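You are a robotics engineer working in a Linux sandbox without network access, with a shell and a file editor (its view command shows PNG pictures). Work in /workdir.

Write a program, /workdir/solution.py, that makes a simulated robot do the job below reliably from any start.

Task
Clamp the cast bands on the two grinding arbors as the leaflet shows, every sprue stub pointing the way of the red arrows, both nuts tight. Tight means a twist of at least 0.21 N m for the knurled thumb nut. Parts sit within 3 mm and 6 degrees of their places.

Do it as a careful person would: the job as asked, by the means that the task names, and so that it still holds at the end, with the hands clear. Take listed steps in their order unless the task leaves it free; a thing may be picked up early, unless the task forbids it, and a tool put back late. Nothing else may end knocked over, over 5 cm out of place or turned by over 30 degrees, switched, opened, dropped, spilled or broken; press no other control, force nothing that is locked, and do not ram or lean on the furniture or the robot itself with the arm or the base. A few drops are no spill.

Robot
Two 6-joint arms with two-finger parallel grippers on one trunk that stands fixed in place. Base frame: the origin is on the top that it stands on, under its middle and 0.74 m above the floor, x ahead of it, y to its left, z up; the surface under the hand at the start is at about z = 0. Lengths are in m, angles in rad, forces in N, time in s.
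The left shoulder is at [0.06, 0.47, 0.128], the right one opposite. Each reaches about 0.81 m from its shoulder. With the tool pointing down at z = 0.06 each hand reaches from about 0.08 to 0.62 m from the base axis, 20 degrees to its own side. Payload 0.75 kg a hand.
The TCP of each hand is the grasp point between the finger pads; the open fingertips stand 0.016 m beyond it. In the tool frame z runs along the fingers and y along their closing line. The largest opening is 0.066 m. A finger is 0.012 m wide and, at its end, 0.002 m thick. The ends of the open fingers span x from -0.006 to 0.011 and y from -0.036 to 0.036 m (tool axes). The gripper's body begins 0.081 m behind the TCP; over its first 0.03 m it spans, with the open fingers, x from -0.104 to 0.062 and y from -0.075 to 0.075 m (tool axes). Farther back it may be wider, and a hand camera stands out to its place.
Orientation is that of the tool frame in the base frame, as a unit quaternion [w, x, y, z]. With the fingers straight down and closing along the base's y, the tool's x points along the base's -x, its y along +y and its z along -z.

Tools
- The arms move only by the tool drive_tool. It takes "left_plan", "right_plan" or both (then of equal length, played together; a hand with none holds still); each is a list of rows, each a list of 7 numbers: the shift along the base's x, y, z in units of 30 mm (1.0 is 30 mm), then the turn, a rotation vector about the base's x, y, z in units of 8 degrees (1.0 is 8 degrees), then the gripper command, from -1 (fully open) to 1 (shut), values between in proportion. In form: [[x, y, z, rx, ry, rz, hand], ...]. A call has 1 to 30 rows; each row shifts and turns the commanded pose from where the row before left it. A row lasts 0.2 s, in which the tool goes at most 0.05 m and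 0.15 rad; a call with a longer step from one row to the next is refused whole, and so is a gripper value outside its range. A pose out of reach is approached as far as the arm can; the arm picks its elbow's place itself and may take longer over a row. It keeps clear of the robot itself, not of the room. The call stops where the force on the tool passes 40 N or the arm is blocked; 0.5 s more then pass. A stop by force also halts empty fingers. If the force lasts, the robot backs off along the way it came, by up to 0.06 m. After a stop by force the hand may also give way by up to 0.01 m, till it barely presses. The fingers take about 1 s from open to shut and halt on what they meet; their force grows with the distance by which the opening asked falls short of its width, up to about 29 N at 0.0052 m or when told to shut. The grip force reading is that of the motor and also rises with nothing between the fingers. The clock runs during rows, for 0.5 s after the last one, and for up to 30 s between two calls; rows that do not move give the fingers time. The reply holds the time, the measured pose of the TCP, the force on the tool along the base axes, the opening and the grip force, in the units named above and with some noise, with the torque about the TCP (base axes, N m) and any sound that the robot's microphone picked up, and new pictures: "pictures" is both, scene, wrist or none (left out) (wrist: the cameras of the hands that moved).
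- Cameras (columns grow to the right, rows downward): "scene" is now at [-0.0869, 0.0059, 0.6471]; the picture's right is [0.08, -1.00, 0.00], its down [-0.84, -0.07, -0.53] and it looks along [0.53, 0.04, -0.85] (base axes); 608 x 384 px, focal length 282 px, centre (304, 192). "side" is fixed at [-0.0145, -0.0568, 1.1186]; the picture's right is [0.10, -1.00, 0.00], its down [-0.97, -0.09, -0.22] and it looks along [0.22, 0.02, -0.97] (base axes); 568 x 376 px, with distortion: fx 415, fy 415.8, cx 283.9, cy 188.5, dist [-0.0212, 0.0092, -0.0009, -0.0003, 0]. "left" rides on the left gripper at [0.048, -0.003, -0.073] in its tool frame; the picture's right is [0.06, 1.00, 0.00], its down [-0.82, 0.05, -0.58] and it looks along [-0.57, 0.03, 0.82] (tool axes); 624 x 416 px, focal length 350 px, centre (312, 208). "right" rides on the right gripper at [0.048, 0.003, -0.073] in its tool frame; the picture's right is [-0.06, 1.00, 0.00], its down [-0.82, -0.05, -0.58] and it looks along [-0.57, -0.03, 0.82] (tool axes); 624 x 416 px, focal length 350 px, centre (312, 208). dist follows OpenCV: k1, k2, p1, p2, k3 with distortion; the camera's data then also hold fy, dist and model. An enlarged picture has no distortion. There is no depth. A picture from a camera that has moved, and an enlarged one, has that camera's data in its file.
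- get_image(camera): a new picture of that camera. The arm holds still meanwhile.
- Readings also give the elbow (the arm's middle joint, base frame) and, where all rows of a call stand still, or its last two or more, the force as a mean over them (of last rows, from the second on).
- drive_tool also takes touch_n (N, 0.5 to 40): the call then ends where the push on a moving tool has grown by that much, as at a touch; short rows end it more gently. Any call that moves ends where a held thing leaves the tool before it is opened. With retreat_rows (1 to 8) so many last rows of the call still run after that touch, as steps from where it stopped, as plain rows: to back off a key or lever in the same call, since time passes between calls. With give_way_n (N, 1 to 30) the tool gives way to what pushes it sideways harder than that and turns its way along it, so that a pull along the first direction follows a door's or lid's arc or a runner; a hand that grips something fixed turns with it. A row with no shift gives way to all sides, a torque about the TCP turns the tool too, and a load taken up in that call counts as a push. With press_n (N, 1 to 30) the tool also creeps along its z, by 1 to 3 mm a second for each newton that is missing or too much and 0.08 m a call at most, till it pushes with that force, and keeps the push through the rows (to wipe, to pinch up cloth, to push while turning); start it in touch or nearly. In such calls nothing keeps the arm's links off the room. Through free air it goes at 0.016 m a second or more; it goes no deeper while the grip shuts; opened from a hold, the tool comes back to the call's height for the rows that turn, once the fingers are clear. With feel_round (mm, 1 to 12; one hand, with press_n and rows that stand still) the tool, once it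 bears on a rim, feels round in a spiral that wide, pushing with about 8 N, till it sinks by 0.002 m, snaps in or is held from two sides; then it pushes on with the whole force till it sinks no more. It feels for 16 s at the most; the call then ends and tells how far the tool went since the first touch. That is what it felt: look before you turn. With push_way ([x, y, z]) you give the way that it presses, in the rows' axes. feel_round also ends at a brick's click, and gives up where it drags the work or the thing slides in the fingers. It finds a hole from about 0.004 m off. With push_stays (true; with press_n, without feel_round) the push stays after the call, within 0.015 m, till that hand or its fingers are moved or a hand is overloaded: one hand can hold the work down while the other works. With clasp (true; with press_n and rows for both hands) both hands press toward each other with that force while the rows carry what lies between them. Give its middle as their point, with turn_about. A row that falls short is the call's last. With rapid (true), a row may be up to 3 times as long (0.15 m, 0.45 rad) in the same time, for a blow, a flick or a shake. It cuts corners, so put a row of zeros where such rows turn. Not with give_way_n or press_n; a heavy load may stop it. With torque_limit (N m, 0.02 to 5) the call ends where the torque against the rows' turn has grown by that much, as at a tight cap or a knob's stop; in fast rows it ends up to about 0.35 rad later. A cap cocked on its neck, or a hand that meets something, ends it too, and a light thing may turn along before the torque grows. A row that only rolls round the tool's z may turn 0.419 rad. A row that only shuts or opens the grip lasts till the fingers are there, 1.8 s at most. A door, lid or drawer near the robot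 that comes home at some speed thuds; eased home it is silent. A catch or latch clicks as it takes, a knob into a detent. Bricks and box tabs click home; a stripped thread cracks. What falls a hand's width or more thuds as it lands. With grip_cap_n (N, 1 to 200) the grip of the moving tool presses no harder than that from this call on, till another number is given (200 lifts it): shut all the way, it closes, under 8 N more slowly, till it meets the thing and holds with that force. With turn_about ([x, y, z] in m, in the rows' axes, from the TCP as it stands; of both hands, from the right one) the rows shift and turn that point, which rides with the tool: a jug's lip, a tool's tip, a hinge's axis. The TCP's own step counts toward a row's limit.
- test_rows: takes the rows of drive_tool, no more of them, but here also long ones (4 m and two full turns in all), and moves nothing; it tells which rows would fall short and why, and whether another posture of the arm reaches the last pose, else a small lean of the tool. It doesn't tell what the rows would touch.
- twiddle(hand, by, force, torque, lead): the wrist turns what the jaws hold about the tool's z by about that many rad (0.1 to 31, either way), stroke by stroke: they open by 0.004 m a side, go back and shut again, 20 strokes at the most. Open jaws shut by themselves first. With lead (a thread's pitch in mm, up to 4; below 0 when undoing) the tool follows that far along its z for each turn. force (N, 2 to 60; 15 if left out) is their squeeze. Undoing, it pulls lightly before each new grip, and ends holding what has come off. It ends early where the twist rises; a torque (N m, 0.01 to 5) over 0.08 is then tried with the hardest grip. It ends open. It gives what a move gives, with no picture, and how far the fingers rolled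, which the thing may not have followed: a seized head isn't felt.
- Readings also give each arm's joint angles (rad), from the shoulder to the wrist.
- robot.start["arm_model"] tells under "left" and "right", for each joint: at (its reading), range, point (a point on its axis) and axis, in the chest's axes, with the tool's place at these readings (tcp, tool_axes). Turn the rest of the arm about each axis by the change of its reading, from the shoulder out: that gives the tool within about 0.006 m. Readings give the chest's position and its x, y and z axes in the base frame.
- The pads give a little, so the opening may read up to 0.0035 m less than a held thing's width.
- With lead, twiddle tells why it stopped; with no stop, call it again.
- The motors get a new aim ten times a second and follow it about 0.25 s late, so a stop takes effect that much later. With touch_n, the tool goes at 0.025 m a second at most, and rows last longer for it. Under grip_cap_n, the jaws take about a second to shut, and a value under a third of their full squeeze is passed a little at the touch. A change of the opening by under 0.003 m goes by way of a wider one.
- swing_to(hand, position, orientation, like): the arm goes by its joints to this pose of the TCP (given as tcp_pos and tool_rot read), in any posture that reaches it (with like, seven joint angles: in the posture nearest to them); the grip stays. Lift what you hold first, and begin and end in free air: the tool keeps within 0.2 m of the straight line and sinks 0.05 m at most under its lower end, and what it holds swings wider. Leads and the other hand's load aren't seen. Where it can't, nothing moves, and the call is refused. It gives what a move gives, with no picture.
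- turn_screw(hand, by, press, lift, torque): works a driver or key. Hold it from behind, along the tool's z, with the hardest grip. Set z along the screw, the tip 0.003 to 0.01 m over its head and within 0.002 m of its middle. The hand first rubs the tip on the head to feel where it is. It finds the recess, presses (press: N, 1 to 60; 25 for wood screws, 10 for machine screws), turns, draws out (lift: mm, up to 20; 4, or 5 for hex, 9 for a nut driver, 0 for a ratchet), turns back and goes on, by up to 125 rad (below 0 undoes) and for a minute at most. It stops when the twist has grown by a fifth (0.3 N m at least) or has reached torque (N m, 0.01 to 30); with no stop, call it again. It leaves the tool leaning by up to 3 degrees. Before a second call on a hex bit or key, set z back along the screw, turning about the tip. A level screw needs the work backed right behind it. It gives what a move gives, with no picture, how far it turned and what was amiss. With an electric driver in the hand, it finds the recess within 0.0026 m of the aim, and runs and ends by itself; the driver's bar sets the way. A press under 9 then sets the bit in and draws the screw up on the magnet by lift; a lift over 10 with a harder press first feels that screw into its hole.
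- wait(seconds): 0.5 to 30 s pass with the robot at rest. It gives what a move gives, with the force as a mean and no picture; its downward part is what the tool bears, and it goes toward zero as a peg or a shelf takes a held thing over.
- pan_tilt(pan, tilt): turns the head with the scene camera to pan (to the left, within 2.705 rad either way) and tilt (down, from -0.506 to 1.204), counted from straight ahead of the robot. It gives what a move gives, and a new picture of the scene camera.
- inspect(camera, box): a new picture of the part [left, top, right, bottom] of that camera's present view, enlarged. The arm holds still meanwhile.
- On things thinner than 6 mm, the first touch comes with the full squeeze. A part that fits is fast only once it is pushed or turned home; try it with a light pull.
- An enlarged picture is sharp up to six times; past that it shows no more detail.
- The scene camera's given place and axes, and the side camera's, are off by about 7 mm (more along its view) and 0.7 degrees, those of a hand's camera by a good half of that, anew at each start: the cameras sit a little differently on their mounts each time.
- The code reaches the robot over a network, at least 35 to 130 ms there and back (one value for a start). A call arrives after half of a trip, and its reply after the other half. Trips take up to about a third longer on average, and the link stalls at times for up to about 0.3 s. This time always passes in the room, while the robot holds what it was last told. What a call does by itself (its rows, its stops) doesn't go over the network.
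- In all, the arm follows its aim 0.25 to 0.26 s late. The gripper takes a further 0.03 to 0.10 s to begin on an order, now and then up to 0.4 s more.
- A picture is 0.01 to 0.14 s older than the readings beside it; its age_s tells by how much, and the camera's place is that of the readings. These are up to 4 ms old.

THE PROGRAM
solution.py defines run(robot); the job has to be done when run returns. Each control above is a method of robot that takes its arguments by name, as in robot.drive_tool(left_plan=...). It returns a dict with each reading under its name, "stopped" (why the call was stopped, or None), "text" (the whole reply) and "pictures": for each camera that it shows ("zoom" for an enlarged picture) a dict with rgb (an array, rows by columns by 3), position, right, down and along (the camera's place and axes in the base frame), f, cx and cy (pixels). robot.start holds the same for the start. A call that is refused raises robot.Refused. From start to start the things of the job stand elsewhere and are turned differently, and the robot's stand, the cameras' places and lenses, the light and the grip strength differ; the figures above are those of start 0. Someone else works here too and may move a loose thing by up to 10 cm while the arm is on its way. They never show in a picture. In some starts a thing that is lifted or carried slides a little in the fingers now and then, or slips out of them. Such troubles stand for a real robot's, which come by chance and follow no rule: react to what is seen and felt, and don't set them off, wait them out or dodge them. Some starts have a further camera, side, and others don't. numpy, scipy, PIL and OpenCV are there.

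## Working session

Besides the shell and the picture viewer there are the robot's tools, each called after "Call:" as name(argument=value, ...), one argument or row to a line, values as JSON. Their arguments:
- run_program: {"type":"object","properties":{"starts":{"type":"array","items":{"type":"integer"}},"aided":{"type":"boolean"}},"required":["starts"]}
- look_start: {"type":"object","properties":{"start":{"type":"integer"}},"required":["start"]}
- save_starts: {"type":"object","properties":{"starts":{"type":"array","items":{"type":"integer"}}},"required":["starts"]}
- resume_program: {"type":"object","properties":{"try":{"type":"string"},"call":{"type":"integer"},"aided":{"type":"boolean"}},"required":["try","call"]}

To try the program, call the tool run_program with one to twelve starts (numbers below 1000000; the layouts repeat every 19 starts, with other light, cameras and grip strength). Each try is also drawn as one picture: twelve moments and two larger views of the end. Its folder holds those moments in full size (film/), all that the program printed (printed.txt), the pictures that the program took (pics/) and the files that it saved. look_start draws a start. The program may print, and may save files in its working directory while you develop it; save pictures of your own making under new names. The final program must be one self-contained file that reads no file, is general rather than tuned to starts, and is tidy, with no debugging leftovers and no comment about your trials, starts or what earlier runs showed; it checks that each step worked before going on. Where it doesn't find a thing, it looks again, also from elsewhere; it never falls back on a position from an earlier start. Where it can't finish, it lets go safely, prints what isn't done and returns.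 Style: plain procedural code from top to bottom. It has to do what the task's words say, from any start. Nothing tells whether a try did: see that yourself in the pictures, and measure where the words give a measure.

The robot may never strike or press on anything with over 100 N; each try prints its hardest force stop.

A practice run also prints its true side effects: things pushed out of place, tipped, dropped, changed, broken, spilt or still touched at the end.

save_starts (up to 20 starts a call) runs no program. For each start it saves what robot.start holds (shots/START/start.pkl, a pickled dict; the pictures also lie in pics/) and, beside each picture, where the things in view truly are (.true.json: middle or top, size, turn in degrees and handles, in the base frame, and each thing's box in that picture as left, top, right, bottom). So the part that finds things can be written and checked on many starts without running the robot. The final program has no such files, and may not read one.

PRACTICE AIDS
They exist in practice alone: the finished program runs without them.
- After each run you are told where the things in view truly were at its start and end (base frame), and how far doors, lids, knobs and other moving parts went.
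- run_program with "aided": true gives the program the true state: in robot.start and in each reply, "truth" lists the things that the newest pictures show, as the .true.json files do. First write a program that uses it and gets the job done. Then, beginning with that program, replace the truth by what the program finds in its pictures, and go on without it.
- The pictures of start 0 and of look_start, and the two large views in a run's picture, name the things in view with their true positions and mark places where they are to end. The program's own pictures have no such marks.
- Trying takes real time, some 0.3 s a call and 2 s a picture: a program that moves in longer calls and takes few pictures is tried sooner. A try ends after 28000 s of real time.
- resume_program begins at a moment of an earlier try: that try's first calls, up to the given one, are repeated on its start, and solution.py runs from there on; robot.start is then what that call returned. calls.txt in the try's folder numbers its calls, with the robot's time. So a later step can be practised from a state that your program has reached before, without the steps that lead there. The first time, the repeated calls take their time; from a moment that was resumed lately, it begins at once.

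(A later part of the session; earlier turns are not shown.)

```bash
cd /workdir; cat src/a_head.py src/d_motion.py
```

```text
"""Stacks bands, spacers and collars on the two grinding arbors, bridges them and tightens the nuts.

Lengths are in m and angles in rad. A pose is a 4 x 4 matrix in the base frame. A "spot" is
[x, y, z, yaw, lean] of the point between the fingertips. With no lean, the fingers point straight down;
the lean turns the hand about the line along which they close.
"""
import re
from functools import lru_cache
from itertools import product

import cv2
import numpy as np
from scipy import ndimage
from scipy.spatial.transform import Rotation

MM = 0.001
DEGREE = np.pi / 180
HANDS = ("left", "right")

# The robot. Joint values leave out the unused third joint.
JOINTS = [0, 1, 3, 4, 5, 6]
TIP = 16.3 * MM                                          # fingertips beyond the TCP
OPEN = 66 * MM
STICTION = np.array([3.8, 9.8, 8.5, 1.2, 1.6, 4.5]) * 0.001  # how far each joint trails its aim
DROOP = np.array([0, -16, -10.5, 0, 0, 0]) * 0.001         # aim less reading, without the stiction
# How large an arm's errors tend to be: six joint offsets, sag, base shift, shift and turn of the camera's mount.
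LEEWAY = np.r_[0.02, 0.015, 0.015, [0.035] * 3, 0.02, 0.015, 0.015, 0.002, [0.005] * 3, [0.006] * 3]
REACH = 0.592                                            # from shoulder to wrist, short of a straight elbow
WRIST = 0.216                                            # wrist above the fingertips
TRAVEL = 0.118                                           # height of the fingertips that clears the studs
ALL_YAWS = np.arange(-270, 271, 10) * DEGREE
LEANS = -42 * DEGREE, 36 * DEGREE                        # how far the hand can lean just over the table
FINGER = np.array([[10.7, 29.8, -13.8], [8.8, -0.07, 16.4], [-1.3, -0.22, 16.1], [-21.1, 5.1, -40.4]]) * MM
# The hand as boxes: from and to along the tool's x, half width (beyond a finger's face for the first three),
# from and to above the fingertips.
HAND = np.array([[-5, 11, 7, 0, 12], [-12, 12, 16, 12, 30], [-25, 18, 28, 30, 97], [30, 62, 15, 72, 110],
                 [-35, 35, 75, 95, 140], [-110, 0, 35, 97, 180], [-50, 50, 50, 140, 280]]) * MM

# The fixture, in its own frame: origin on the table between the arbors, arrows along -x.
PLATE_TOP = 12 * MM
SEAT = 26 * MM
SHANK_TOP = 62.3 * MM
CONE_TOP = 71.5 * MM
STUD_TOP = 96.5 * MM
ARBOR_Y = 42 * MM
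ARBORS = np.array([[-0.3, 42, 0], [-0.3, -42, 0]]) * MM
RIM = np.array([[-44.06, -84.7], [39.48, -84.7], [39.48, 84.7], [-44.06, 84.7]]) * MM
# Rounds of spots from which a hand looks at the plate: x, y to the hand's own side, z, and yaw in degrees.
CHECKING_VIEWS = [[(-0.035, 0.04, 0.12, 0), (0, 0.04, 0.12, -80), (0, 0.04, 0.12, -140)],
                  [(-0.02, 0.03, 0.118, -45), (-0.025, -0.03, 0.118, -10), (-0.035, 0, 0.118, 35),
                   (-0.025, 0.06, 0.16, 0)],
                  [(0, 0.03, 0.14, -110), (0, 0.05, 0.14, -45), (-0.03, 0, 0.14, 0), (-0.03, 0.04, 0.14, 25)]]
# Spots from which a hand looks over the bench, in the base frame: x, y to the hand's own side, and yaw.
SEARCHING_VIEWS = [(0.36, 0.2, 0), (0.3, 0.38, 0), (0.12, 0.2, 0), (-0.02, 0.22, -0.5)]

# The parts: outer radius, bore radius, height, and the width and height of their rounded edge.
SHAPES = {
    "rose band": np.array([10.6, 8.3, 6.6, 1.0, 4.2]) * MM,
    "yellow band": np.array([12.4, 10.1, 6.6, 1.0, 4.2]) * MM,
    "black spacer": np.array([10.5, 8.35, 6.0, 0.6, 0.6]) * MM,
    "blue spacer": np.array([12.25, 10.1, 6.0, 0.6, 0.6]) * MM,
    "small collar": np.array([11.5, 8.3, 14.0, 0.6, 0.6]) * MM,
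    "large collar": np.array([13.25, 10.1, 14.0, 0.6, 0.6]) * MM,
    "nut": np.array([13.2, 5.15, 16.0, 0.3, 0.3]) * MM,
    "bar": np.array([13.0, 4.5, 8.0, 0.3, 0.3]) * MM,
}
# Their colours: redness, yellowness, leeway in saturation and in hue, lightness and its leeway.
COLOURS = {
    "rose band": (0.345, 0.19, 0.18, 0.07, 4.5, 2.0),
    "yellow band": (0.25, 1.05, 0.35, 0.2, 4.2, 2.0),
    "black spacer": (0.03, 0.02, 0.15, 0.15, 3.4, 0.55),
    "blue spacer": (-0.35, -0.66, 0.3, 0.22, 4.1, 2.0),
    "small collar": (0.0, 0.03, 0.12, 0.12, 4.7, 0.6),
    "large collar": (0.0, 0.03, 0.12, 0.12, 4.7, 0.6),
    "nut": (0.21, 0.74, 0.22, 0.12, 4.4, 2.0),
    "bar": (0.75, 0.7, 0.28, 0.25, 4.3, 2.0),
    "table": (-0.29, -0.03, 0.13, 0.1, 4.2, 2.0),
}
BOSS = 8 * MM, 6 * MM        # radius and height of the boss under the nut's knurl
COUNTERSINK = 0.8 * MM       # width and depth of the chamfer round the nut's bore
BAR_HALF = 60 * MM
FALLEN = 25 * DEGREE         # a part tilted by more has to be righted
POST_TOP = 21 * MM
REST_TOP = 14 * MM
PITCH = 1.25 * MM
FREE_RUN = 5.2 * 2 * np.pi   # how far a nut surely turns before it seats
THREAD_START = 87 * MM       # the nut's underside where the thread takes it
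PROBES = np.array([[0, 0], [0, 0], [-1.3, 0], [1.3, 0], [0, 1.3], [0, -1.3]]) * MM  # offsets tried when a part sticks
TIGHT = 0.21                 # N m
FIRM = 0.31                  # N m, the twist aimed at

# The leaflet's steps, each with the parts for the thin arbor (on the left) and the thick one.
BANDS, SPACERS = ("rose band", "yellow band"), ("black spacer", "blue spacer")
STEPS = [BANDS, SPACERS, BANDS, SPACERS, BANDS, ("small collar", "large collar"), ("bar",), ("nut", "nut")]


# ---------------------------------------------------------------- geometry

def rotation(vector):
    return cv2.Rodrigues(np.asarray(vector, float))[0]


def frame(place, axes=np.eye(3)):
    pose = np.eye(4)
    pose[:3, 3], pose[:3, :3] = place, axes
    return pose


def level(place, yaw=0.0):
    return frame(place, rotation([0, 0, yaw]))


def spot_at(place, z, yaw, lean=0.0):
    return np.array([place[0], place[1], z, yaw, lean], float)


def over(spot, z=TRAVEL):
    return spot_at(spot, z, spot[3], spot[4] if z < TRAVEL else 0)


def tool_at(spot):
    axes = rotation([0, 0, spot[3]]) @ rotation([0, spot[4], 0]) @ np.diag([-1, 1, -1])
    return frame(spot[:3] - TIP * axes[:, 2], axes)


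def nudged(pose, step):
    return frame(pose[:3, 3] + step[:3], rotation(step[3:]) @ pose[:3, :3])


def difference(pose, other):
    return np.r_[pose[:3, 3] - other[:3, 3], Rotation.from_matrix(pose[:3, :3] @ other[:3, :3].T).as_rotvec()]


def carried(pose, points):
    return np.asarray(points) @ pose[:3, :3].T + pose[:3, 3]


def squared_up(axes):
    u, _, v = np.linalg.svd(np.asarray(axes, float).T)
    return u @ v


def wrapped(angle):
    return (angle + np.pi) % (2 * np.pi) - np.pi


def heading(vector):
    return np.arctan2(vector[1], vector[0])


def apart(a, b):
    return np.linalg.norm(np.asarray(a)[..., :2] - np.asarray(b)[..., :2], axis=-1)


# ---------------------------------------------------------------- arm model

def new_arm(start, hand):
    """The arm's chain, its camera, and what is known of its errors."""
    model, chest = start["arm_model"][hand], np.array(start["chest position"])
    axes = np.array(model["axis"])[JOINTS]
    arm = dict(hand=hand, side=1 if hand == "left" else -1, at=np.array(model["at"])[JOINTS],
               range=np.array(model["range"])[JOINTS], points=np.array(model["point"])[JOINTS] + chest,
               axes=axes / np.linalg.norm(axes, axis=1)[:, None],
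               tool=frame(model["tcp"] + chest, squared_up(model["tool_axes"])),
               errors=np.zeros(16), droop=DROOP, stiction=STICTION, opening=OPEN, gap=OPEN, gains=1, parked=False,
               offsets=[])
    arm["shoulder"] = arm["points"][1]
    arm["lens"] = view_of(start["pictures"][hand])
    arm["mount"] = np.linalg.inv(arm["tool"]) @ arm["lens"]["pose"]
    arm["joints"] = arm["at"].copy()
    return arm


def chain(arm, joints):
    """The tool's pose as the robot reads it at these joint angles, and its Jacobian."""
    link, axes, points = np.eye(4), [], []
    for axis, point, angle in zip(arm["axes"], arm["points"], joints - arm["at"]):
        axes.append(link[:3, :3] @ axis)
        points.append(carried(link, point))
        turn = rotation(axis * angle)
        link = link @ frame(point - turn @ point, turn)
    tool = link @ arm["tool"]
    return tool, np.hstack([np.cross(axes, tool[:3, 3] - points), axes]).T


def true_tool(arm, joints, errors):
    offsets = errors[:6].copy()
    offsets[1] += errors[6] * (apart(chain(arm, joints)[0][:3, 3], arm["shoulder"]) - 0.45)
    tool = chain(arm, joints + offsets)[0]
    tool[:3, 3] += errors[7:10]
    return tool


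def true_camera(arm, joints, errors):
    return true_tool(arm, joints, errors) @ nudged(arm["mount"], errors[10:])


def joints_for(arm, goal, joints, errors):
    for _ in range(20):
        miss = difference(goal, true_tool(arm, joints, errors))
        if np.abs(miss).max() < 2e-5:
            break
        jacobian = chain(arm, joints)[1]
        step = np.linalg.solve(jacobian.T @ jacobian + 1e-5 * np.eye(6), jacobian.T @ miss)
        joints = joints + step * min(1, 0.5 / np.abs(step).max())
    return joints


# ---------------------------------------------------------------- moving

def note(arm, reply):
    arm["joints"] = np.array(reply[arm["hand"] + "_joint angles"])[JOINTS]
    arm["gap"] = reply[arm["hand"] + "_finger_gap"]
    return reply


def spot_of(arm):
    tool = true_tool(arm, arm["joints"], arm["errors"])
    wound = arm["side"] * (arm["joints"][5] - arm["joints"][0])
    yaw = wound + wrapped(heading(tool[:, 1]) - np.pi / 2 - wound)
    return np.r_[carried(tool, [0, 0, TIP]), yaw, np.arcsin(tool[2, 0])]


def sagged(arm, joints):
    """The aim at which the joints would rest at these angles if they had no stiction."""
    aim = joints + arm["droop"]
    aim[1] -= 0.05 * (apart(chain(arm, joints)[0][:3, 3], arm["shoulder"]) - 0.4)
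    return aim


def aim_for(arm, spot):
    """The joint angles to aim at for this spot."""
    azimuth = heading(spot[:2] - arm["shoulder"][:2])
    seed = np.array([-arm["side"] * azimuth, 0.2, 1.6, 0, 1.35, arm["side"] * (spot[3] - azimuth)])
    return sagged(arm, joints_for(arm, tool_at(spot), seed, arm["errors"]))


def swing(robot, arm, spot):
    """Goes by the joints through free air. This also makes the commanded pose known again."""
    aim = aim_for(arm, spot)
    pose = chain(arm, aim)[0]
    x, y, z, w = Rotation.from_matrix(pose[:3, :3]).as_quat()
    note(arm, robot.swing_to(hand=arm["hand"], position=pose[:3, 3].tolist(), orientation=[w, x, y, z],
                             like=np.insert(aim, 2, 0).tolist()))
    arm["aim"] = aim


def rows_of(arm, steps):
    grip = float(np.clip(1 - 2 * arm["opening"] / OPEN, -1, 1))
    return [[*(step[:3] / 0.03).tolist(), *(step[3:] / (8 * DEGREE)).tolist(), grip] for step in steps]


def can_come_to(robot, arm, spot):
    """Checks the joints' ranges, and asks the robot whether the arm would meet its own body at or beside the spot.

    A leaning hand also has to keep its wrist over the bench, away from the walls.
    """
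    wrist = carried(tool_at(spot), [0, 0, TIP - WRIST])
    if spot[4] and not (0.05 < wrist[0] < 0.43 and abs(wrist[1]) < 0.46):
        return False
    above = way_between(arm, spot_of(arm), over(spot, TRAVEL + 0.05), 4)
    round_it = [spot + np.array([x, y, -6, 0, 0]) * MM for x, y in ((0, 0), (4, 0), (0, 4), (-4, 0), (0, -4))]
    aims = [aim_for(arm, within_reach(arm, one)) for one in (*above, *round_it)]
    if aims[-1][4] < 0.35 or np.any(np.abs(aims[-1] - arm["range"].mean(1)) > np.ptp(arm["range"], axis=1) / 2 - 0.05):
        return False
    poses = [chain(arm, aim)[0] for aim in (arm["aim"], *aims)]
    rows = rows_of(arm, [difference(b, a) for a, b in zip(poses, poses[1:])])
    reply = robot.test_rows(**{arm["hand"] + "_plan": rows})
    #T if 'fall short' in reply['text']: tr('test',spot*[1000,1000,1000,57.3,57.3],reply['text'][20:110])
    short = re.search(r"(\d+) \(row", reply["text"])
    return short is None or int(short[1]) <= len(above)


def send(robot, arm, steps, **options):
    rows = rows_of(arm, steps)
    for first in range(0, len(rows), 30):
        reply = note(arm, robot.drive_tool(**{arm["hand"] + "_plan": rows[first:first + 30]}, **options))
        if reply["stopped"]:
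            arm["aim"] = sagged(arm, arm["joints"])
            break
    return reply


def within_reach(arm, spot):
    """The spot, drawn in toward the shoulder as far as the arm needs."""
    way = spot[:3] - WRIST * tool_at(spot)[:3, 2] - arm["shoulder"]
    share = np.sqrt(max(REACH ** 2 - way[2] ** 2, 0)) / apart(way, [0, 0])
    return spot - np.r_[way[:2] * max(0, 1 - share), 0, 0, 0]


def way_between(arm, start, goal, count):
    """Spots on an arc round the shoulder. A straight way would cut in and throw the elbow back at the wall."""
    centre, goal = arm["shoulder"][:2], within_reach(arm, goal)
    ends = [np.r_[apart(spot, centre), heading(spot[:2] - centre), spot[2:]] for spot in (start, goal)]
    radius, azimuth, z, yaw, lean = np.linspace(*ends, count + 1)[1:].T
    return np.c_[centre[0] + radius * np.cos(azimuth), centre[1] + radius * np.sin(azimuth), z, yaw, lean]


def glide(robot, arm, goal, pace=0.03, free=True):
    """Moves to the goal, each joint's aim leading by its stiction. Gives what is left of the way.

    A move through free air also corrects what is known of the joints' droop and stiction.
    """
    start, joints, aim = spot_of(arm), arm["joints"], arm["aim"]
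    count = int(max(np.linalg.norm((goal - start)[:3]) / pace, np.linalg.norm((goal - start)[3:]) / 0.125)) + 1
    resting, ways, steps = joints, np.zeros(6), []
    for spot in way_between(arm, start, goal, count):
        joints = joints_for(arm, tool_at(spot), joints, arm["errors"])
        moving = np.abs(joints - resting) > np.array([0.5, 0.5, 0.7, 1.5, 1.5, 3]) * 0.001
        ways = np.where(moving, np.sign(joints - resting), ways)
        resting = np.where(moving, joints, resting)
        ahead = np.where(moving, sagged(arm, resting) + ways * arm["stiction"], aim)
        step = difference(chain(arm, ahead)[0], chain(arm, aim)[0])
        pieces = int(max(np.linalg.norm(step[:3]) / 0.048, np.linalg.norm(step[3:]) / 0.145)) + 1
        steps += [step / pieces] * pieces
        aim = ahead
    arm["aim"] = aim
    if not send(robot, arm, steps + [np.zeros(6)])["stopped"] and free:
        lead = aim - sagged(arm, arm["joints"])
        trailing = lead - np.where(ways != 0, ways * arm["stiction"], np.clip(lead, -arm["stiction"], arm["stiction"]))
        if np.abs(trailing[:3]).max() > 0.02 or np.abs(trailing).max() > 0.04:
            #T tr('RESYNC',trailing*1000)
            arm["aim"] = aim - trailing
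        else:
            trailing = np.clip(trailing, -0.008, 0.008)
            droop = arm["droop"] + 0.35 * trailing
            arm["droop"] = np.clip(droop, DROOP - 0.008, DROOP + 0.008)
            arm["aim"] = aim - 2 * (droop - arm["droop"])
            arm["stiction"] = np.clip(arm["stiction"] + 0.2 * ways * trailing, 0.4 * STICTION, 1.6 * STICTION)
    #T keep('glide',hand=arm['hand'],aim=aim,q=arm['joints'],want=joints,ways=ways,count=count,free=free,droop=arm['droop'],st=arm['stiction'],dist=np.linalg.norm((goal-start)[:3]))
    return goal - spot_of(arm)


def settle(robot, arm, goal, pace, across, upward):
    """Glides to the goal, and again while the hand rests farther off it than allowed."""
    for attempt in range(5):
        left = glide(robot, arm, goal, pace)
        there = np.linalg.norm(left[:2]) < across and abs(left[2]) < upward and abs(left[3]) < 0.8 * DEGREE
        if there or (attempt > 0 and np.linalg.norm(left[:3]) > 6 * MM):
            break
    return left


def set_opening(robot, arm, opening):
    if opening != arm["opening"]:
        arm["opening"] = opening
        send(robot, arm, [np.zeros(6)] * 3)


def roll(robot, arm, angle, rate, sink=0.0, **options):
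    """Turns the wrist alone, counter-clockwise as seen from above, and lets the aim sink meanwhile."""
    pose, count = chain(arm, arm["aim"])[0], int(abs(angle) / rate) + 1
    step = np.r_[pose[:3, 2] * sink, -pose[:3, 2] * angle]
    arm["aim"] = joints_for(arm, nudged(pose, step), arm["aim"] + [0, 0, 0, 0, 0, arm["side"] * angle], np.zeros(16))
    return send(robot, arm, [step / count] * count, rapid=rate > 0.14, **options)


def picture_of(robot, camera):
    return robot.get_image(camera=camera)["pictures"][camera]


def enlarged(robot, camera, view, point, power):
    size = np.array(view["rgb"].shape[1::-1])
    middle = np.clip(project(view, point), size / power / 2, size - size / power / 2)
    box = np.round(np.r_[middle - size / power / 2, middle + size / power / 2]).astype(int)
    return robot.inspect(camera=camera, box=box.tolist())["pictures"]["zoom"]


def close_view(robot, arm, point, width):
    """An enlarged picture of the hand's camera that spans about this width round the point."""
    view = dict(arm["lens"], pose=true_camera(arm, arm["joints"], arm["errors"]))
    distance = np.linalg.norm(view["pose"][:3, 3] - point)
    power = np.clip(view["rgb"].shape[0] * distance / (view["f"] * width), 1, 5)
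    return hand_view(arm, enlarged(robot, arm["hand"], view, point, power))
```

```bash
cd /workdir; cat src/e_survey.py; cat tv.py sv2.py
```

```text
# ---------------------------------------------------------------- the bench

def park(robot, shop, arm):
    if not arm["parked"]:
        spot = spot_at([0.33, 0.43 * arm["side"]], 0.17 if "aim" in arm else 0.28, 0)
        if "aim" in arm:
            rise(robot, arm)
            travel(robot, shop, arm, spot)
        swing(robot, arm, spot)
        arm["parked"] = True


def find_leaflet(view):
    """The outline that the leaflet covers on the table as this camera sees it, and the ends of its lower edge."""
    points = grid([0.36, 0], (0.26, 0.5), 2 * MM, 0)
    dimmest = sample(view["rgb"], project(view, points)).min(2)
    _, labels, stats, _ = cv2.connectedComponentsWithStats((dimmest > 1.7 * np.median(dimmest[:100])).astype(np.uint8))
    if len(stats) < 2 or stats[1:, cv2.CC_STAT_AREA].max() < 1000:
        return None, None
    paper = points[labels == 1 + stats[1:, cv2.CC_STAT_AREA].argmax()][:, :2].astype(np.float32)
    hull = cv2.approxPolyDP(cv2.convexHull(paper), 5 * MM, True)[:, 0]
    sides = [(a, b) for a, b in zip(hull, np.roll(hull, -1, 0)) if a[0] + b[0] < 2 * hull[:, 0].mean()]
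    return hull, max(sides, key=lambda side: abs(side[0][1] - side[1][1]))


def find_plate(robot, shop):
    """Fixes the plate's pose, and from it the scene camera's error and white balance."""
    for pan in (0, 0.25, -0.25):
        head = view_of(robot.pan_tilt(pan=pan, tilt=1.2)["pictures"]["scene"])
        head["hidden"] = np.zeros(head["rgb"].shape[:2], np.uint8)
        hull = find_leaflet(head)[0]
        if hull is not None:
            corners = project(head, np.c_[hull, np.zeros(len(hull))])
            cv2.fillPoly(head["hidden"], [np.round(corners).astype(np.int32)], 255)
        plate = plate_match(head, [0.25, 0], (0.25, 0.3), 2 * MM, np.arange(-40, 41, 5) * DEGREE)
        close = view_of(enlarged(robot, "scene", head, plate[:3, 3], 5))
        plate = plate_match(close, plate[:3, 3], (0.08, 0.1), MM, heading(plate[:, 0]) + np.arange(-6, 7, 2) * DEGREE)
        outline = plate_outline(carried(np.linalg.inv(plate), close["pose"][:3, 3]))
        step, _, support = track(close, outline, plate, variances(0.01, 0.015, 0.012, 0.03), (4, 3, 2, 1.5, 1, 1))
        #T tr('plate',nudged(plate,step)[:3,3],support); keep('plate',view=close,head=head['rgb'].astype(np.uint8))
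        if support > 0.55:
            seen = nudged(plate, step)
            shop["plate"] = level([*seen[:2, 3], 0], heading(seen[:, 0]))
            shop["arbors"] = carried(shop["plate"], ARBORS)
            shop["correction"], shop["gains"] = shop["plate"] @ np.linalg.inv(seen), white_balance(close, seen)
            return
    raise RuntimeError("the plate with the arbors was not found")


def scene_view(shop, picture):
    view = view_of(picture, shop["gains"])
    return dict(view, pose=shop["correction"] @ view["pose"])


def could_lie_at(shop, view, kind, place):
    """False for the robot, for drawings on the leaflet and for whatever is on an arbor."""
    sight = np.array([at_height(view, place, z) for z in np.arange(0.02, 0.105, 0.005)])
    on_arbor = min(apart(sight, arbor).min() for arbor in shop["arbors"]) <= 0.016
    on_robot = apart(place, [0, 0]) <= 0.06 or any(apart(place, arm["shoulder"]) <= 0.115 for arm in shop["arms"])
    point, margin = tuple(map(float, place[:2])), 25 * MM if kind.endswith("collar") else 5 * MM
    on_leaflet = shop["paper"] is not None and cv2.pointPolygonTest(shop["paper"], point, True) >= -margin
    return place[0] > -0.08 and not (on_arbor or on_robot or on_leaflet)


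def sightings(shop, view, middle, half):
    """The parts still needed that seem to lie in this stretch of the picture."""
    found = []
    for kind in sorted(set(shop["needed"])):
        image, step = likeness(view, kind, 0.6), 2 * MM if kind == "bar" else MM
        points = grid(middle, np.add(half, 0.07 if kind == "bar" else 0.016), step, levels_of(kind)[0])
        yaws = np.arange(0, 180, 5) * DEGREE
        if kind == "bar":
            scores = bar_scores(view, image, points, step, yaws)
        else:
            scores = np.array([round_scores(view, image, kind, points, step),
                               0.8 * blob_scores(view, image, kind, points, step)])
        score = scores.max(0)
        for row, column in np.argwhere((score > 0.2) & (score == ndimage.maximum_filter(score, 25))):
            place, yaw = points[row, column], yaws[scores[:, row, column].argmax()]
            if could_lie_at(shop, view, kind, place + [0, 0, SHAPES[kind][2]]):
                found.append(dict(kind=kind, pose=level(place, yaw), score=score[row, column]))
    return found


def misses_near(shop, kind, place, hands=HANDS):
    return sum(other == kind and hand in hands and apart(place, where) < 0.012 for other, where, hand in shop["misses"])


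def take_stock(shop, found):
    """Keeps the best sighting at each place, and no more of a kind than are needed. Places tried in vain count less."""
    shop["parts"] = []
    for part in found:
        part["misses"] = misses_near(shop, part["kind"], part["pose"][:3, 3])
        part["worth"] = part["score"] * 0.6 ** part["misses"]
    for part in sorted(found, key=lambda part: -part["worth"]):
        kind, place = part["kind"], part["pose"][:3, 3]
        if (part["misses"] < 4 and sum(other["kind"] == kind for other in shop["parts"]) < shop["needed"].count(kind)
                and all(apart(place, other["pose"][:3, 3]) > 0.018 for other in shop["parts"])):
            shop["parts"].append(part)
    #T tr('stock',*['%s(%d,%d)%.2f'%(p['kind'][:5],*(p['pose'][:2,3]*1000),p['score']) for p in sorted(shop['parts'],key=lambda p:p['kind'])])


def low_things(shop, view):
    """Points on the boards and whatever else covers the table, leaving out the fixture and what it hides."""
    points, table = grid([0.2, 0], (0.3, 0.46), 3 * MM, 0), likeness(view, "table", 0.6)
    covered = np.all([sample(table, project(view, points + [0, 0, z])) < 0.25 for z in (0, PLATE_TOP)], 0)
    for z in np.arange(0, 0.1, 0.004):
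        local = carried(np.linalg.inv(shop["plate"]), at_height(view, points, z))
        covered &= np.any(np.abs(local[..., :2]) > (np.abs(RIM[0]) + 2 * MM if z < PLATE_TOP else [0.016, 0.063]), -1)
    return points[ndimage.binary_opening(covered, np.ones((2, 2)))] + [0, 0, PLATE_TOP]


def survey(robot, shop):
    """With both arms out of the way, maps the loose parts and the free table from the head's camera."""
    for arm in shop["arms"]:
        park(robot, shop, arm)
    if "plate" not in shop:
        find_plate(robot, shop)
    head = scene_view(shop, picture_of(robot, "scene"))
    shop["paper"], shop["paper edge"] = find_leaflet(head)
    found = []
    for x, power in ((0.36, 3.0), (0.07, 2.4)):
        for y in (0.28, 0, -0.28):
            view = scene_view(shop, enlarged(robot, "scene", head, np.array([x, y, 0]), power))
            found += sightings(shop, view, (x, y), (0.17, 0.18))
            #T keep('tile',view=view,middle=(x,y))
    take_stock(shop, found)
    shop["clutter"] = low_things(shop, head)
    #T keep('shop',shop={k:v for k,v in shop.items() if k!='arms'},view=head)


# ---------------------------------------------------------------- room to move

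def drum(place, radius, low, high):
    heights = np.linspace(low, high, int((high - low) / 0.012) + 2)
    return np.vstack([arc([*place[:2], z], radius, count=10)[:, :3] for z in heights])


def obstacles(shop, spare=(np.inf, np.inf), radius=0.0):
    """Points on all that the hand must not touch, less what stands at one place and the clutter within a radius."""
    points = [shop["clutter"][apart(shop["clutter"], spare) > radius], drum([0, 0], 0.052, 0.02, 0.02)]
    points += [drum([0.005 - 0.18 * z, 0], 0.026, z, z) for z in np.arange(0.02, 0.4, 0.02)]
    plate = list(product(np.linspace(*RIM[:2, 0], 15), np.linspace(*RIM[1:3, 1], 29), [PLATE_TOP]))
    points += [carried(shop["plate"], plate)]
    things = [(arbor, 0.014, PLATE_TOP, CONE_TOP) for arbor in shop["arbors"]]
    things += [(arbor, 0.008, CONE_TOP, STUD_TOP) for arbor in shop["arbors"]]
    things += [(place, 0.011, POST_TOP, POST_TOP) for place in shop["posts"]]
    if "bar" not in shop["needed"]:
        things += [(place, 0.013, CONE_TOP, CONE_TOP + 0.008) for place in np.linspace(*shop["arbors"], 7)]
    for part in shop["parts"]:
        outer, _, height, _, _ = SHAPES[part["kind"]]
        top = part["pose"][2, 3] + height
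        things += [(carried(part["pose"], [x, 0, 0]), outer, top - 0.006, top)
                   for x in (np.linspace(-0.048, 0.048, 9) if part["kind"] == "bar" else [0])]
    points += [drum(*thing) for thing in things if apart(thing[0], spare) > 0.012]
    if shop["paper"] is not None:
        edge = line([*shop["paper edge"][0], 0], [*shop["paper edge"][1], 0], 30, 0)[:, :3]
        points += [edge + [0.3 * z, 0, z] for z in np.arange(0, 0.26, 0.015)]
    return np.vstack(points)


def room(arm, points, spot, opening):
    """How far the hand at this spot stays from the points; -1 if the arm cannot be there, nor near it high up."""
    wanted, spot, axes = spot, within_reach(arm, spot), tool_at(spot)[:3, :3]
    way = spot[:3] - WRIST * axes[:, 2] - arm["shoulder"]
    if (apart(spot, wanted) > max(0, 0.5 * spot[2] - 0.022) or apart(way, [0, 0]) < 0.12
            or abs(spot[3] - heading(way)) > arm["range"][5, 1] - 0.1):
        return -1.0
    near = points[(apart(points, spot) < 0.16 + 0.2 * abs(spot[4])) & (points[:, 2] > spot[2] - 2 * MM)] - spot[:3]
    x, y, z = (near @ axes * [1, 1, -1]).T[..., None]
    widths = HAND[:, 2] + opening / 2 * (np.arange(len(HAND)) < 3)
    outside = [np.maximum(HAND[:, 0] - x, x - HAND[:, 1]), np.abs(y) - widths,
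               np.maximum(HAND[:, 3] - z, z - HAND[:, 4])]
    return np.linalg.norm(np.maximum(outside, 0), axis=0).min(initial=0.04)


def yaws_like(yaw):
    return np.add.outer(wrapped(yaw), 2 * np.pi * np.array([-1, 0, 1])).ravel()


def best_yaw(arm, points, place, opening, yaws, near):
    """Of these yaws, the one nearest to a given one that leaves the hand enough room."""
    merits = [min(room(arm, points, np.r_[place, yaw, 0], opening), 0.015) - 0.001 * abs(yaw - near) for yaw in yaws]
    return yaws[np.argmax(merits)]


def rise(robot, arm):
    """Goes straight up to the height for travel. A leaning hand rights itself only there."""
    spot = spot_of(arm)
    if abs(spot[4]) > 0.1:
        glide(robot, arm, over(spot, max(spot[2], TRAVEL - MM)), 0.02)
    if spot[2] < TRAVEL - 0.008 or abs(spot[4]) > 0.1:
        glide(robot, arm, over(spot), 0.02)


def travel(robot, shop, arm, goal):
    """Goes over the studs to the goal, by the clearest of a few ways. A held part is not carried over an arbor."""
    start, points = spot_of(arm), obstacles(shop)
    points = points[points[:, 2] > TRAVEL - 0.012]
    ways = [[goal], [np.r_[start[:3], goal[3:]], goal], [np.r_[goal[:3], start[3:]], goal]]
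    for x in (-0.09, -0.045, 0.045, 0.09):
        for y in (0.06, 0.2):
            place = carried(shop["plate"], [x, y * arm["side"], 0])
            before, after = spot_at(place, TRAVEL, start[3]), spot_at(place, TRAVEL, goal[3])
            ways += [[before, goal], [after, goal], [before, after, goal]]
    best, best_merit = None, -np.inf
    for way in ways:
        legs = [(a, b, max(apart(a, b) / 0.03, abs(b[3] - a[3]) / 0.125)) for a, b in zip([start] + way, way)]
        merit = -0.0001 * sum(rows + 4 for _, _, rows in legs)
        if merit + 0.02 <= best_merit:
            continue
        spots = np.vstack([way_between(arm, a, b, int(1.5 * rows) + 1) for a, b, rows in legs])
        clear = min(0.02, *(room(arm, points, spot, arm["opening"]) for spot in spots))
        if arm["opening"] == 0:
            clear = min(clear, max(0.008, min(apart(spots, arbor).min() for arbor in shop["arbors"]) - 0.008))
        if merit + clear > best_merit:
            best, best_merit = way, merit + clear
    #T tr('travel',len(best),best_merit)
    for spot in best:
        glide(robot, arm, spot)


def bring_in(robot, shop, arm):
    """Makes this the only arm over the bench."""
    for other in shop["arms"]:
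        if other is not arm:
            park(robot, shop, other)
    arm["parked"] = False


def search(robot, shop):
    """Looks over the bench with both hands' cameras, for what is hidden from the head's."""
    found, points = list(shop["parts"]), obstacles(shop)
    x, y = shop["plate"][:2, 3]
    for arm in shop["arms"]:
        bring_in(robot, shop, arm)
        by_plate = y * arm["side"] + 0.05
        for ahead, aside, yaw in [(x, by_plate, 0), (x, by_plate, -2.6), *SEARCHING_VIEWS]:
            place = ahead, aside * arm["side"]
            yaw = best_yaw(arm, points, [*place, TRAVEL], arm["opening"], ALL_YAWS, yaw * arm["side"])
            if room(arm, points, spot_at(place, TRAVEL, yaw), arm["opening"]) > 0.01:
                travel(robot, shop, arm, spot_at(place, TRAVEL, yaw))
                view = hand_view(arm, picture_of(robot, arm["hand"]))
                found += sightings(shop, view, place, (0.16, 0.16))
                #T keep('search',view=view)
    take_stock(shop, found)


def calibrate(robot, shop, arm):
    """Learns the arm's errors and its camera's place from views of the plate and of its own fingers."""
    plate, points, pictures = shop["plate"], obstacles(shop), []
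    for views in CHECKING_VIEWS:
        for x, y, z, yaw in views:
            place = carried(plate, [x, y * arm["side"], 0])
            spot = spot_at(place, z, heading(plate[:, 0]) + arm["side"] * yaw * DEGREE)
            away = np.array([0.2, 0.47 * arm["side"]]) - spot[:2]
            while room(arm, points, spot, OPEN) < 0.015 and apart(spot, plate[:3, 3]) < 0.15:
                spot[:2] += 0.01 * away / np.linalg.norm(away)
            if room(arm, points, spot, OPEN) >= 0.015:
                travel(robot, shop, arm, spot)
                pictures.append(picture_of(robot, arm["hand"]))
        good = learn_errors(arm, pictures, plate) if pictures else []
        #T e=arm['errors'];tr('cal',len(good),len(pictures),np.degrees(e[:6]),e[6],e[7:13]*1000,np.degrees(e[13:]))
        if len(good) >= 6:
            break
    #T keep('cal0',arm=dict(arm),pictures=pictures,plate=plate)
    if len(good) < 3:
        raise RuntimeError(f"the {arm['hand']} hand's camera could not be checked against the plate")
    arm["gains"] = np.median([white_balance(hand_view(arm, picture), plate) for picture in good], 0)



import sys,re
# tv.py RUN [from to] [all]: compact trace
L=open(f'runs/{sys.argv[1]}/trace.txt').read().split('\n')
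a,b=(int(sys.argv[2]),int(sys.argv[3])) if len(sys.argv)>3 else (0,99999)
full=len(sys.argv)>4
n=0
for l in L:
    m=re.match(r'  #(\d+)',l)
    if m: n=int(m.group(1))
    if not a<=n<=b: continue
    l=l.replace('np.float64','').replace('drive ','')
    l=re.sub(r'\s+',' ',l).replace('[ ','[').replace(' ]',']').strip()
    l=re.sub(r'(\d+\.\d\d)\d+',r'\1',l) if not l.startswith(('#','=')) else l
    if m and not full:
        k=re.search(r'left \[(.*)\]',l); big=k and max(abs(float(x)) for x in k.group(1).split())>5
        txt=re.search(r'gap [\d.]+ [\d.]+ (.*?)(\||$)',l)
        if not big and not (txt and txt.group(1).strip()): continue
    if l.startswith('travel') and not full and float(l.split()[2])>0.005: continue
    print(l[:260] if not l.startswith('stock') else l[:330])
from lib import *
import sys
# sv2.py RUN kind tags cols scale [from to]
L=raw(sys.argv[1]);kind=sys.argv[2].replace('_',' ');tags=sys.argv[3].split(',');cols=int(sys.argv[4]);sc=float(sys.argv[5]);ims=[]
for i,(t,k) in enumerate(L):
    if t in tags and 'view' in k and kind in (k.get('kind'),'all'):
        v=unpack(k['view']);im=draw(v,np.zeros((0,3)),sc,gain=1.5)
        if k.get('T') is not None:
            T=k['T'];o=part_outline(k['kind'],carried(np.linalg.inv(T),v['pose'][:3,3])) if tilt_of(T)<0.2 else fallen_outline(v,k['kind'],T)
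            im=draw(v,carried(T,o[:,:3]),sc,im=im)
        cv2.putText(im,f"{i} {t} {k.get('kind','')}",(3,12),0,0.45,(255,255,255),1);ims.append(im)
if len(sys.argv)>6: ims=ims[int(sys.argv[6]):int(sys.argv[7])]
print(len(ims));tile(ims,cols,'v/a.png')
```

```bash
cd /workdir; python3 tv.py 029_start65 0 99999 all | grep -n "===== rose band right" | tail -1; python3 tv.py 029_start65 0 99999 all | tail -95 | cut -c1-220 | head -70; ls runs/029_start65 runs/029_start65/pics | tail -50
```

```text
329:===== rose band right [0.266 -0.217 0.021] attempt 0
travel 1 0.01
#245 360.2 r F [4.3, 12.9, 1.5] T 0.1 gap 0.0364 0.1 | to [195.1 -27.8 118. -0.3 0.] left [1.8 1. 2.5 -0.3 -0.]
placed [-0.3 0.4 0.8 0.1 0.5 -0.] sup 0.93 tint 0.75 stub 1
===== rose band right [0.266 -0.217 0.021] attempt 0
travel 1 0.01
#247 362.6 r F [5.4, 8.4, 1.6] T -0.06 gap 0.0364 0.1 | to [266. -217. 118. 0. 0.] left [0.2 -0.4 -0.6 0.1 -0.1]
upright rose band [265.40 -217.39 21.66] score 0.78 sup 0.78
fallen [265.67 -217.38 24.19] tilt 2.34 -173.85 foot 20.49 score 0.59 sup 0.77
stub -137.51 0.58
free [120. 24. 0.] 0.05
plan [42.49 50.] 0.01 0.03 0.01
travel 1 0.01
#251 365.9 r F [-4.6, -5.9, -1.3] T -0.12 gap 0.0364 0.1 | to [267.6 -215.4 118. 42.5 0.] left [-0.9 -0.3 -0.6 0.2 0.1]
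#252 367.5 r F [1.9, 0.7, 3.8] T 0.07 gap 0.0334 0.0 | to [267.6 -215.4 42.3 42.5 0.] left [-0.8 -0.1 -0.2 -0.2 0.]
upright rose band [264.80 -217.30 21.55] score 0.87 sup 0.97
stub -138.01 0.78
#254 368.8 r F [1.4, 1.7, 3.3] T 0.14 gap 0.0334 0.0 | to [267. -215.3 30.2 42. 0.] left [0.2 0.5 -0.2 0. -0.1]
#255 370.2 r F [1.5, 2.1, 3.8] T 0.15 gap 0.0334 0.1 | to [267. -215.3 22.4 42. 0.] left [0.5 0.9 0.2 0. -0.3]
#256 371.7 r F [1.1, -0.6, 4.2] T 0.08 gap 0.0202 32.8
#257 373.3 r F [-0.8, 0.6, -6.3] T -0.09 gap 0.0202 32.6 | to [267.1 -216.9 37.5 42. 0.3] left [-1.4 -1.7 -1.6 -0. 0.4]
#258 374.9 r F [-0.1, -1.2, -5.4] T 0.12 gap 0.0202 32.6 | to [268.5 -215.3 118. 42. 0.] left [-0.1 0.3 0. 0.4 0.]
travel 1 0.01
#259 377.7 r F [-1.3, -15.9, -4.0] T 0.07 gap 0.0202 33.2 | to [121.3 25.6 118. 50. 0.] left [2.8 -0.5 -1.9 -0.2 0.2]
#260 379.5 r F [-1.0, -0.9, 3.5] T 0.1 gap 0.0202 32.8 | to [121.3 25.6 21.7 50. 0.] left [0.8 0. 0.1 -0.1 0.1]
#261 381.3 r F [0.4, 1.3, 3.1] T 0.07 gap 0.0202 32.9 | to [121.3 25.6 1.7 50. 0.] left [0.4 0.3 0.6 -0. 0.]
#262 382.7 r F [-1.2, -3.7, 3.0] T 0.08 gap 0.0331 0.1
#263 384.6 r F [-0.2, -1.7, -5.6] T -0.05 gap 0.0331 0.0 | to [120.9 24.8 118. 50. 0.] left [-1. -0.6 1.3 0.3 -0.2]
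===== rose band left [0.1196 0.0237 0.] attempt 1
travel 1 0.01
#264 388.9 r F [8.1, 2.9, 2.7] T -0.15 gap 0.0331 0.1 | to [330. -430. 170. 0. 0.] left [1.3 -0.3 -1.1 -0.2 0.4]
#265 389.7 swing r F [-7.2, -0.4, -3.6] T 0.02 gap 0.0331 0.1
travel 1 0.01
#266 393.7 l F [-0.2, 11.7, -2.9] T -0.1 gap 0.0328 0.0 | to [119.6 23.7 118. 0. 0.] left [0.7 -0.7 -0.4 0.1 0.1]
upright rose band [120.69 21.93 0.87] score 0.85 sup 0.76
fallen [121.32 21.75 4.58] tilt 17.11 -168.84 foot -1.5 score 0.54 sup 0.68
stub -129.94 0.80
plan [50.06 -0.34] 0.01 0.01 0.02
travel 1 0.01
#270 397.2 l F [-1.6, 8.6, -1.2] T -0.12 gap 0.0328 0.1 | to [122.6 24.2 118. 50.1 0.] left [-1.4 1.4 -0.5 0.1 -0.1]
#271 398.8 l F [0.1, 1.7, 2.0] T -0.08 gap 0.0328 0.0 | to [122.6 24.2 41.6 50.1 0.] left [0.2 -0.9 0.8 0. 0.1]
upright rose band [114.97 17.69 0.] score 0.0 sup 0.0
fallen [110.60 10.45 24.] tilt 90.00 -43.20 foot 13.43 score 0.0 sup 0.0
#273 401.0 l F [-0.8, -0.5, -3.7] T -0.07 gap 0.0328 0.1 | to [122.4 25.2 118. 50.1 0.] left [0.5 -0.4 -0.4 -0.2 -0.1]
travel 1 0.01
#274 405.1 l F [7.5, -2.9, 1.8] T 0.14 gap 0.0328 0.2 | to [330. 430. 170. 0. 0.] left [0.7 0.9 -1.4 -0.1 0.]
#275 405.9 swing l F [0.9, -1.2, 0.6] T 0.1 gap 0.0328 0.1
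stock bar(310,4)0.72 large(232,-261)0.71 nut(179,305)0.74 nut(33,-101)0.65 small(368,235)0.79 yello(183,-224)0.33
stock bar(310,4)0.72 large(232,-261)0.71 nut(179,305)0.74 nut(33,-101)0.65 small(368,235)0.79 yello(183,-224)0.33
travel 1 0.01
#290 423.7 l F [-3.5, 9.9, -2.5] T -0.12 gap 0.0328 0.1 | to [225.7 64. 118. 0. 0.] left [-0.6 0.6 -0.4 0. 0.1]
travel 1 0.01
#292 429.9 l F [2.8, -6.2, -1.0] T 0.13 gap 0.0328 0.1 | to [225.7 64. 118. -150. 0.] left [0.2 -2. 1.3 0. -0.1]
travel 1 0.01
#294 436.2 l F [7.0, -7.0, -0.1] T -0.16 gap 0.0328 0.1 | to [360. 200. 118. 0. 0.] left [-1.1 -0.6 -0.6 -0.1 0.]
travel 1 0.01
#296 439.5 l F [6.2, -3.6, 1.2] T 0.13 gap 0.0328 0.0 | to [300. 380. 118. 0. 0.] left [0.3 0.1 -0.7 0.2 -0.1]
travel 1 0.01
#298 443.1 l F [0.8, 5.8, -1.6] T -0.16 gap 0.0328 0.1 | to [120. 200. 118. 0. 0.] left [-0. -0.1 1.9 -0.4 -0.1]
travel 1 0.01
#300 445.9 l F [-2.1, -6.7, 0.3] T -0.1 gap 0.0328 0.2 | to [-20. 220. 118. -30. 0.] left [0.1 0.1 -1. -0.3 -0.1]
travel 1 0.01
#302 450.5 l F [-1.7, -0.4, -5.2] T 0.15 gap 0.0328 0.0 | to [330. 430. 170. 0. 0.] left [0. -0.3 -0.5 -0. 0.2]
#303 451.3 swing l F [0.9, 1.5, -1.7] T -0.06 gap 0.0328 0.1
travel 1 0.01
#304 454.9 r F [-5.1, -11.3, -3.1] T 0.13 gap 0.0331 0.2 | to [225.7 -36. 118. 0. 0.] left [0.5 -1.5 -0.6 -0.2 0.]
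travel 1 0.01
#306 461.1 r F [5.2, 13.4, 1.9] T -0.11 gap 0.0331 0.1 | to [225.7 -36. 118. 150. 0.] left [-1.5 1. 2. 0.2 0.1]
travel 2 0.01
#308 467.6 r F [8.1, 7.6, 1.2] T 0.16 gap 0.0331 0.1 | to [314.4 -186.5 118. -10. 0.] left [-0.4 0.3 0.7 -0.3 0.2]
#309 468.8 r F [-9.2, -6.4, -2.3] T -0.13 gap 0.0331 0.1 | to [360. -200. 118. -10. 0.] left [1.3 0.8 1.7 -0.1 -0.1]
316_zoom.json
316_zoom.png
317_zoom.json
317_zoom.png
318_zoom.json
318_zoom.png
319_zoom.json
319_zoom.png
320_zoom.json
320_zoom.png
321_zoom.json
321_zoom.png
322_scene.json
322_scene.png
323_zoom.json
323_zoom.png
324_zoom.json
324_zoom.png
325_zoom.json
325_zoom.png
326_zoom.json
326_zoom.png
327_zoom.json
327_zoom.png
328_zoom.json
328_zoom.png
330_left.json
330_left.png
332_left.json
332_left.png
335_left.json
335_left.png
337_left.json
337_left.png
339_left.json
339_left.png
341_left.json
341_left.png
345_right.json
345_right.png
348_right.json
348_right.png
351_right.json
351_right.png
353_right.json
353_right.png
355_right.json
355_right.png
357_right.json
357_right.png
```

```bash
cd /workdir; rm -f v/*.png; ls runs/029_start65/pics | grep png | sed -n '/^26[0-9]/p;/^27[0-9]/p;/^28[0-9]/p' | tr '\n' ' '; ls runs/029_start65; cat tile.py; sed -n 262,280p runs/029_start65/calls.txt | cut -c1-200
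```

```text
262_zoom.png 266_zoom.png 274_zoom.png 283_zoom.png 285_zoom.png calls.txt
film
film.png
log.pkl
pics
printed.txt
solution.py
trace.txt
import sys, cv2, numpy as np
def tile(files, cols, out, scale=1.0, label=True):
    ims=[]
    for f in files:
        im = cv2.imread(f) if isinstance(f,str) else f
        im = cv2.resize(im,None,fx=scale,fy=scale,interpolation=cv2.INTER_CUBIC if scale>1 else cv2.INTER_AREA)
        if label and isinstance(f,str): cv2.putText(im,'/'.join(f.split('/')[-3:]).replace('pics/','').replace('.png',''),(3,12),cv2.FONT_HERSHEY_SIMPLEX,0.4,(0,255,255),1)
        ims.append(im)
    h=max(i.shape[0] for i in ims); w=max(i.shape[1] for i in ims)
    rows=(len(ims)+cols-1)//cols
    o=np.zeros((rows*h,cols*w,3),np.uint8)
    for k,i in enumerate(ims):
        o[k//cols*h:k//cols*h+i.shape[0],k%cols*w:k%cols*w+i.shape[1]]=i
    cv2.imwrite(out,o)
if __name__=='__main__':
    tile(sys.argv[4:],int(sys.argv[2]),sys.argv[1],float(sys.argv[3]))
262 382.7 s drive_tool
263 384.6 s drive_tool
264 388.9 s drive_tool
265 389.7 s swing_to
266 393.7 s drive_tool
267 393.8 s inspect
268 394.7 s test_rows
269 394.8 s test_rows
270 397.2 s drive_tool
271 398.8 s drive_tool
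272 398.9 s inspect
273 401.0 s drive_tool
274 405.1 s drive_tool
275 405.9 s swing_to
276 405.9 s get_image
277 406.0 s inspect
278 407.2 s inspect
279 408.4 s inspect
280 409.6 s inspect
```

```bash
cd /workdir; ls runs/029_start65/pics | grep png | tr '\n' ' ' | cut -c1-3000; ls runs/029_start65/film
```

```text
000_left.png 000_right.png 000_scene.png 000_side.png 003_scene.png 004_zoom.png 005_scene.png 006_zoom.png 007_zoom.png 008_zoom.png 009_zoom.png 010_zoom.png 011_zoom.png 015_left.png 017_left.png 020_left.png 022_left.png 025_left.png 027_left.png 030_left.png 035_right.png 038_right.png 040_right.png 043_right.png 045_right.png 047_right.png 050_right.png 055_zoom.png 061_zoom.png 070_zoom.png 080_zoom.png 082_zoom.png 088_zoom.png 097_zoom.png 106_zoom.png 111_zoom.png 117_zoom.png 133_zoom.png 139_zoom.png 147_zoom.png 156_zoom.png 158_zoom.png 163_zoom.png 171_zoom.png 181_zoom.png 183_zoom.png 189_zoom.png 196_zoom.png 205_zoom.png 210_zoom.png 215_zoom.png 223_zoom.png 232_zoom.png 238_zoom.png 242_zoom.png 249_zoom.png 258_zoom.png 262_zoom.png 266_zoom.png 274_zoom.png 283_zoom.png 285_zoom.png 290_zoom.png 305_zoom.png 310_zoom.png 315_scene.png 316_zoom.png 317_zoom.png 318_zoom.png 319_zoom.png 320_zoom.png 321_zoom.png 322_scene.png 323_zoom.png 324_zoom.png 325_zoom.png 326_zoom.png 327_zoom.png 328_zoom.png 330_left.png 332_left.png 335_left.png 337_left.png 339_left.png 341_left.png 345_right.png 348_right.png 351_right.png 353_right.png 355_right.png 357_right.png 
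00_0s.png
01_16s.png
02_40s.png
03_76s.png
04_101s.png
05_131s.png
06_169s.png
07_208s.png
08_261s.png
09_341s.png
10_406s.png
11_483s.png
```

```bash
cd /workdir; P=runs/029_start65/pics; python3 tile.py v/a.png 2 1.0 $P/305_zoom.png $P/310_zoom.png $P/315_scene.png $P/320_zoom.png $P/339_left.png $P/341_left.png
```

```text
(no output)
```

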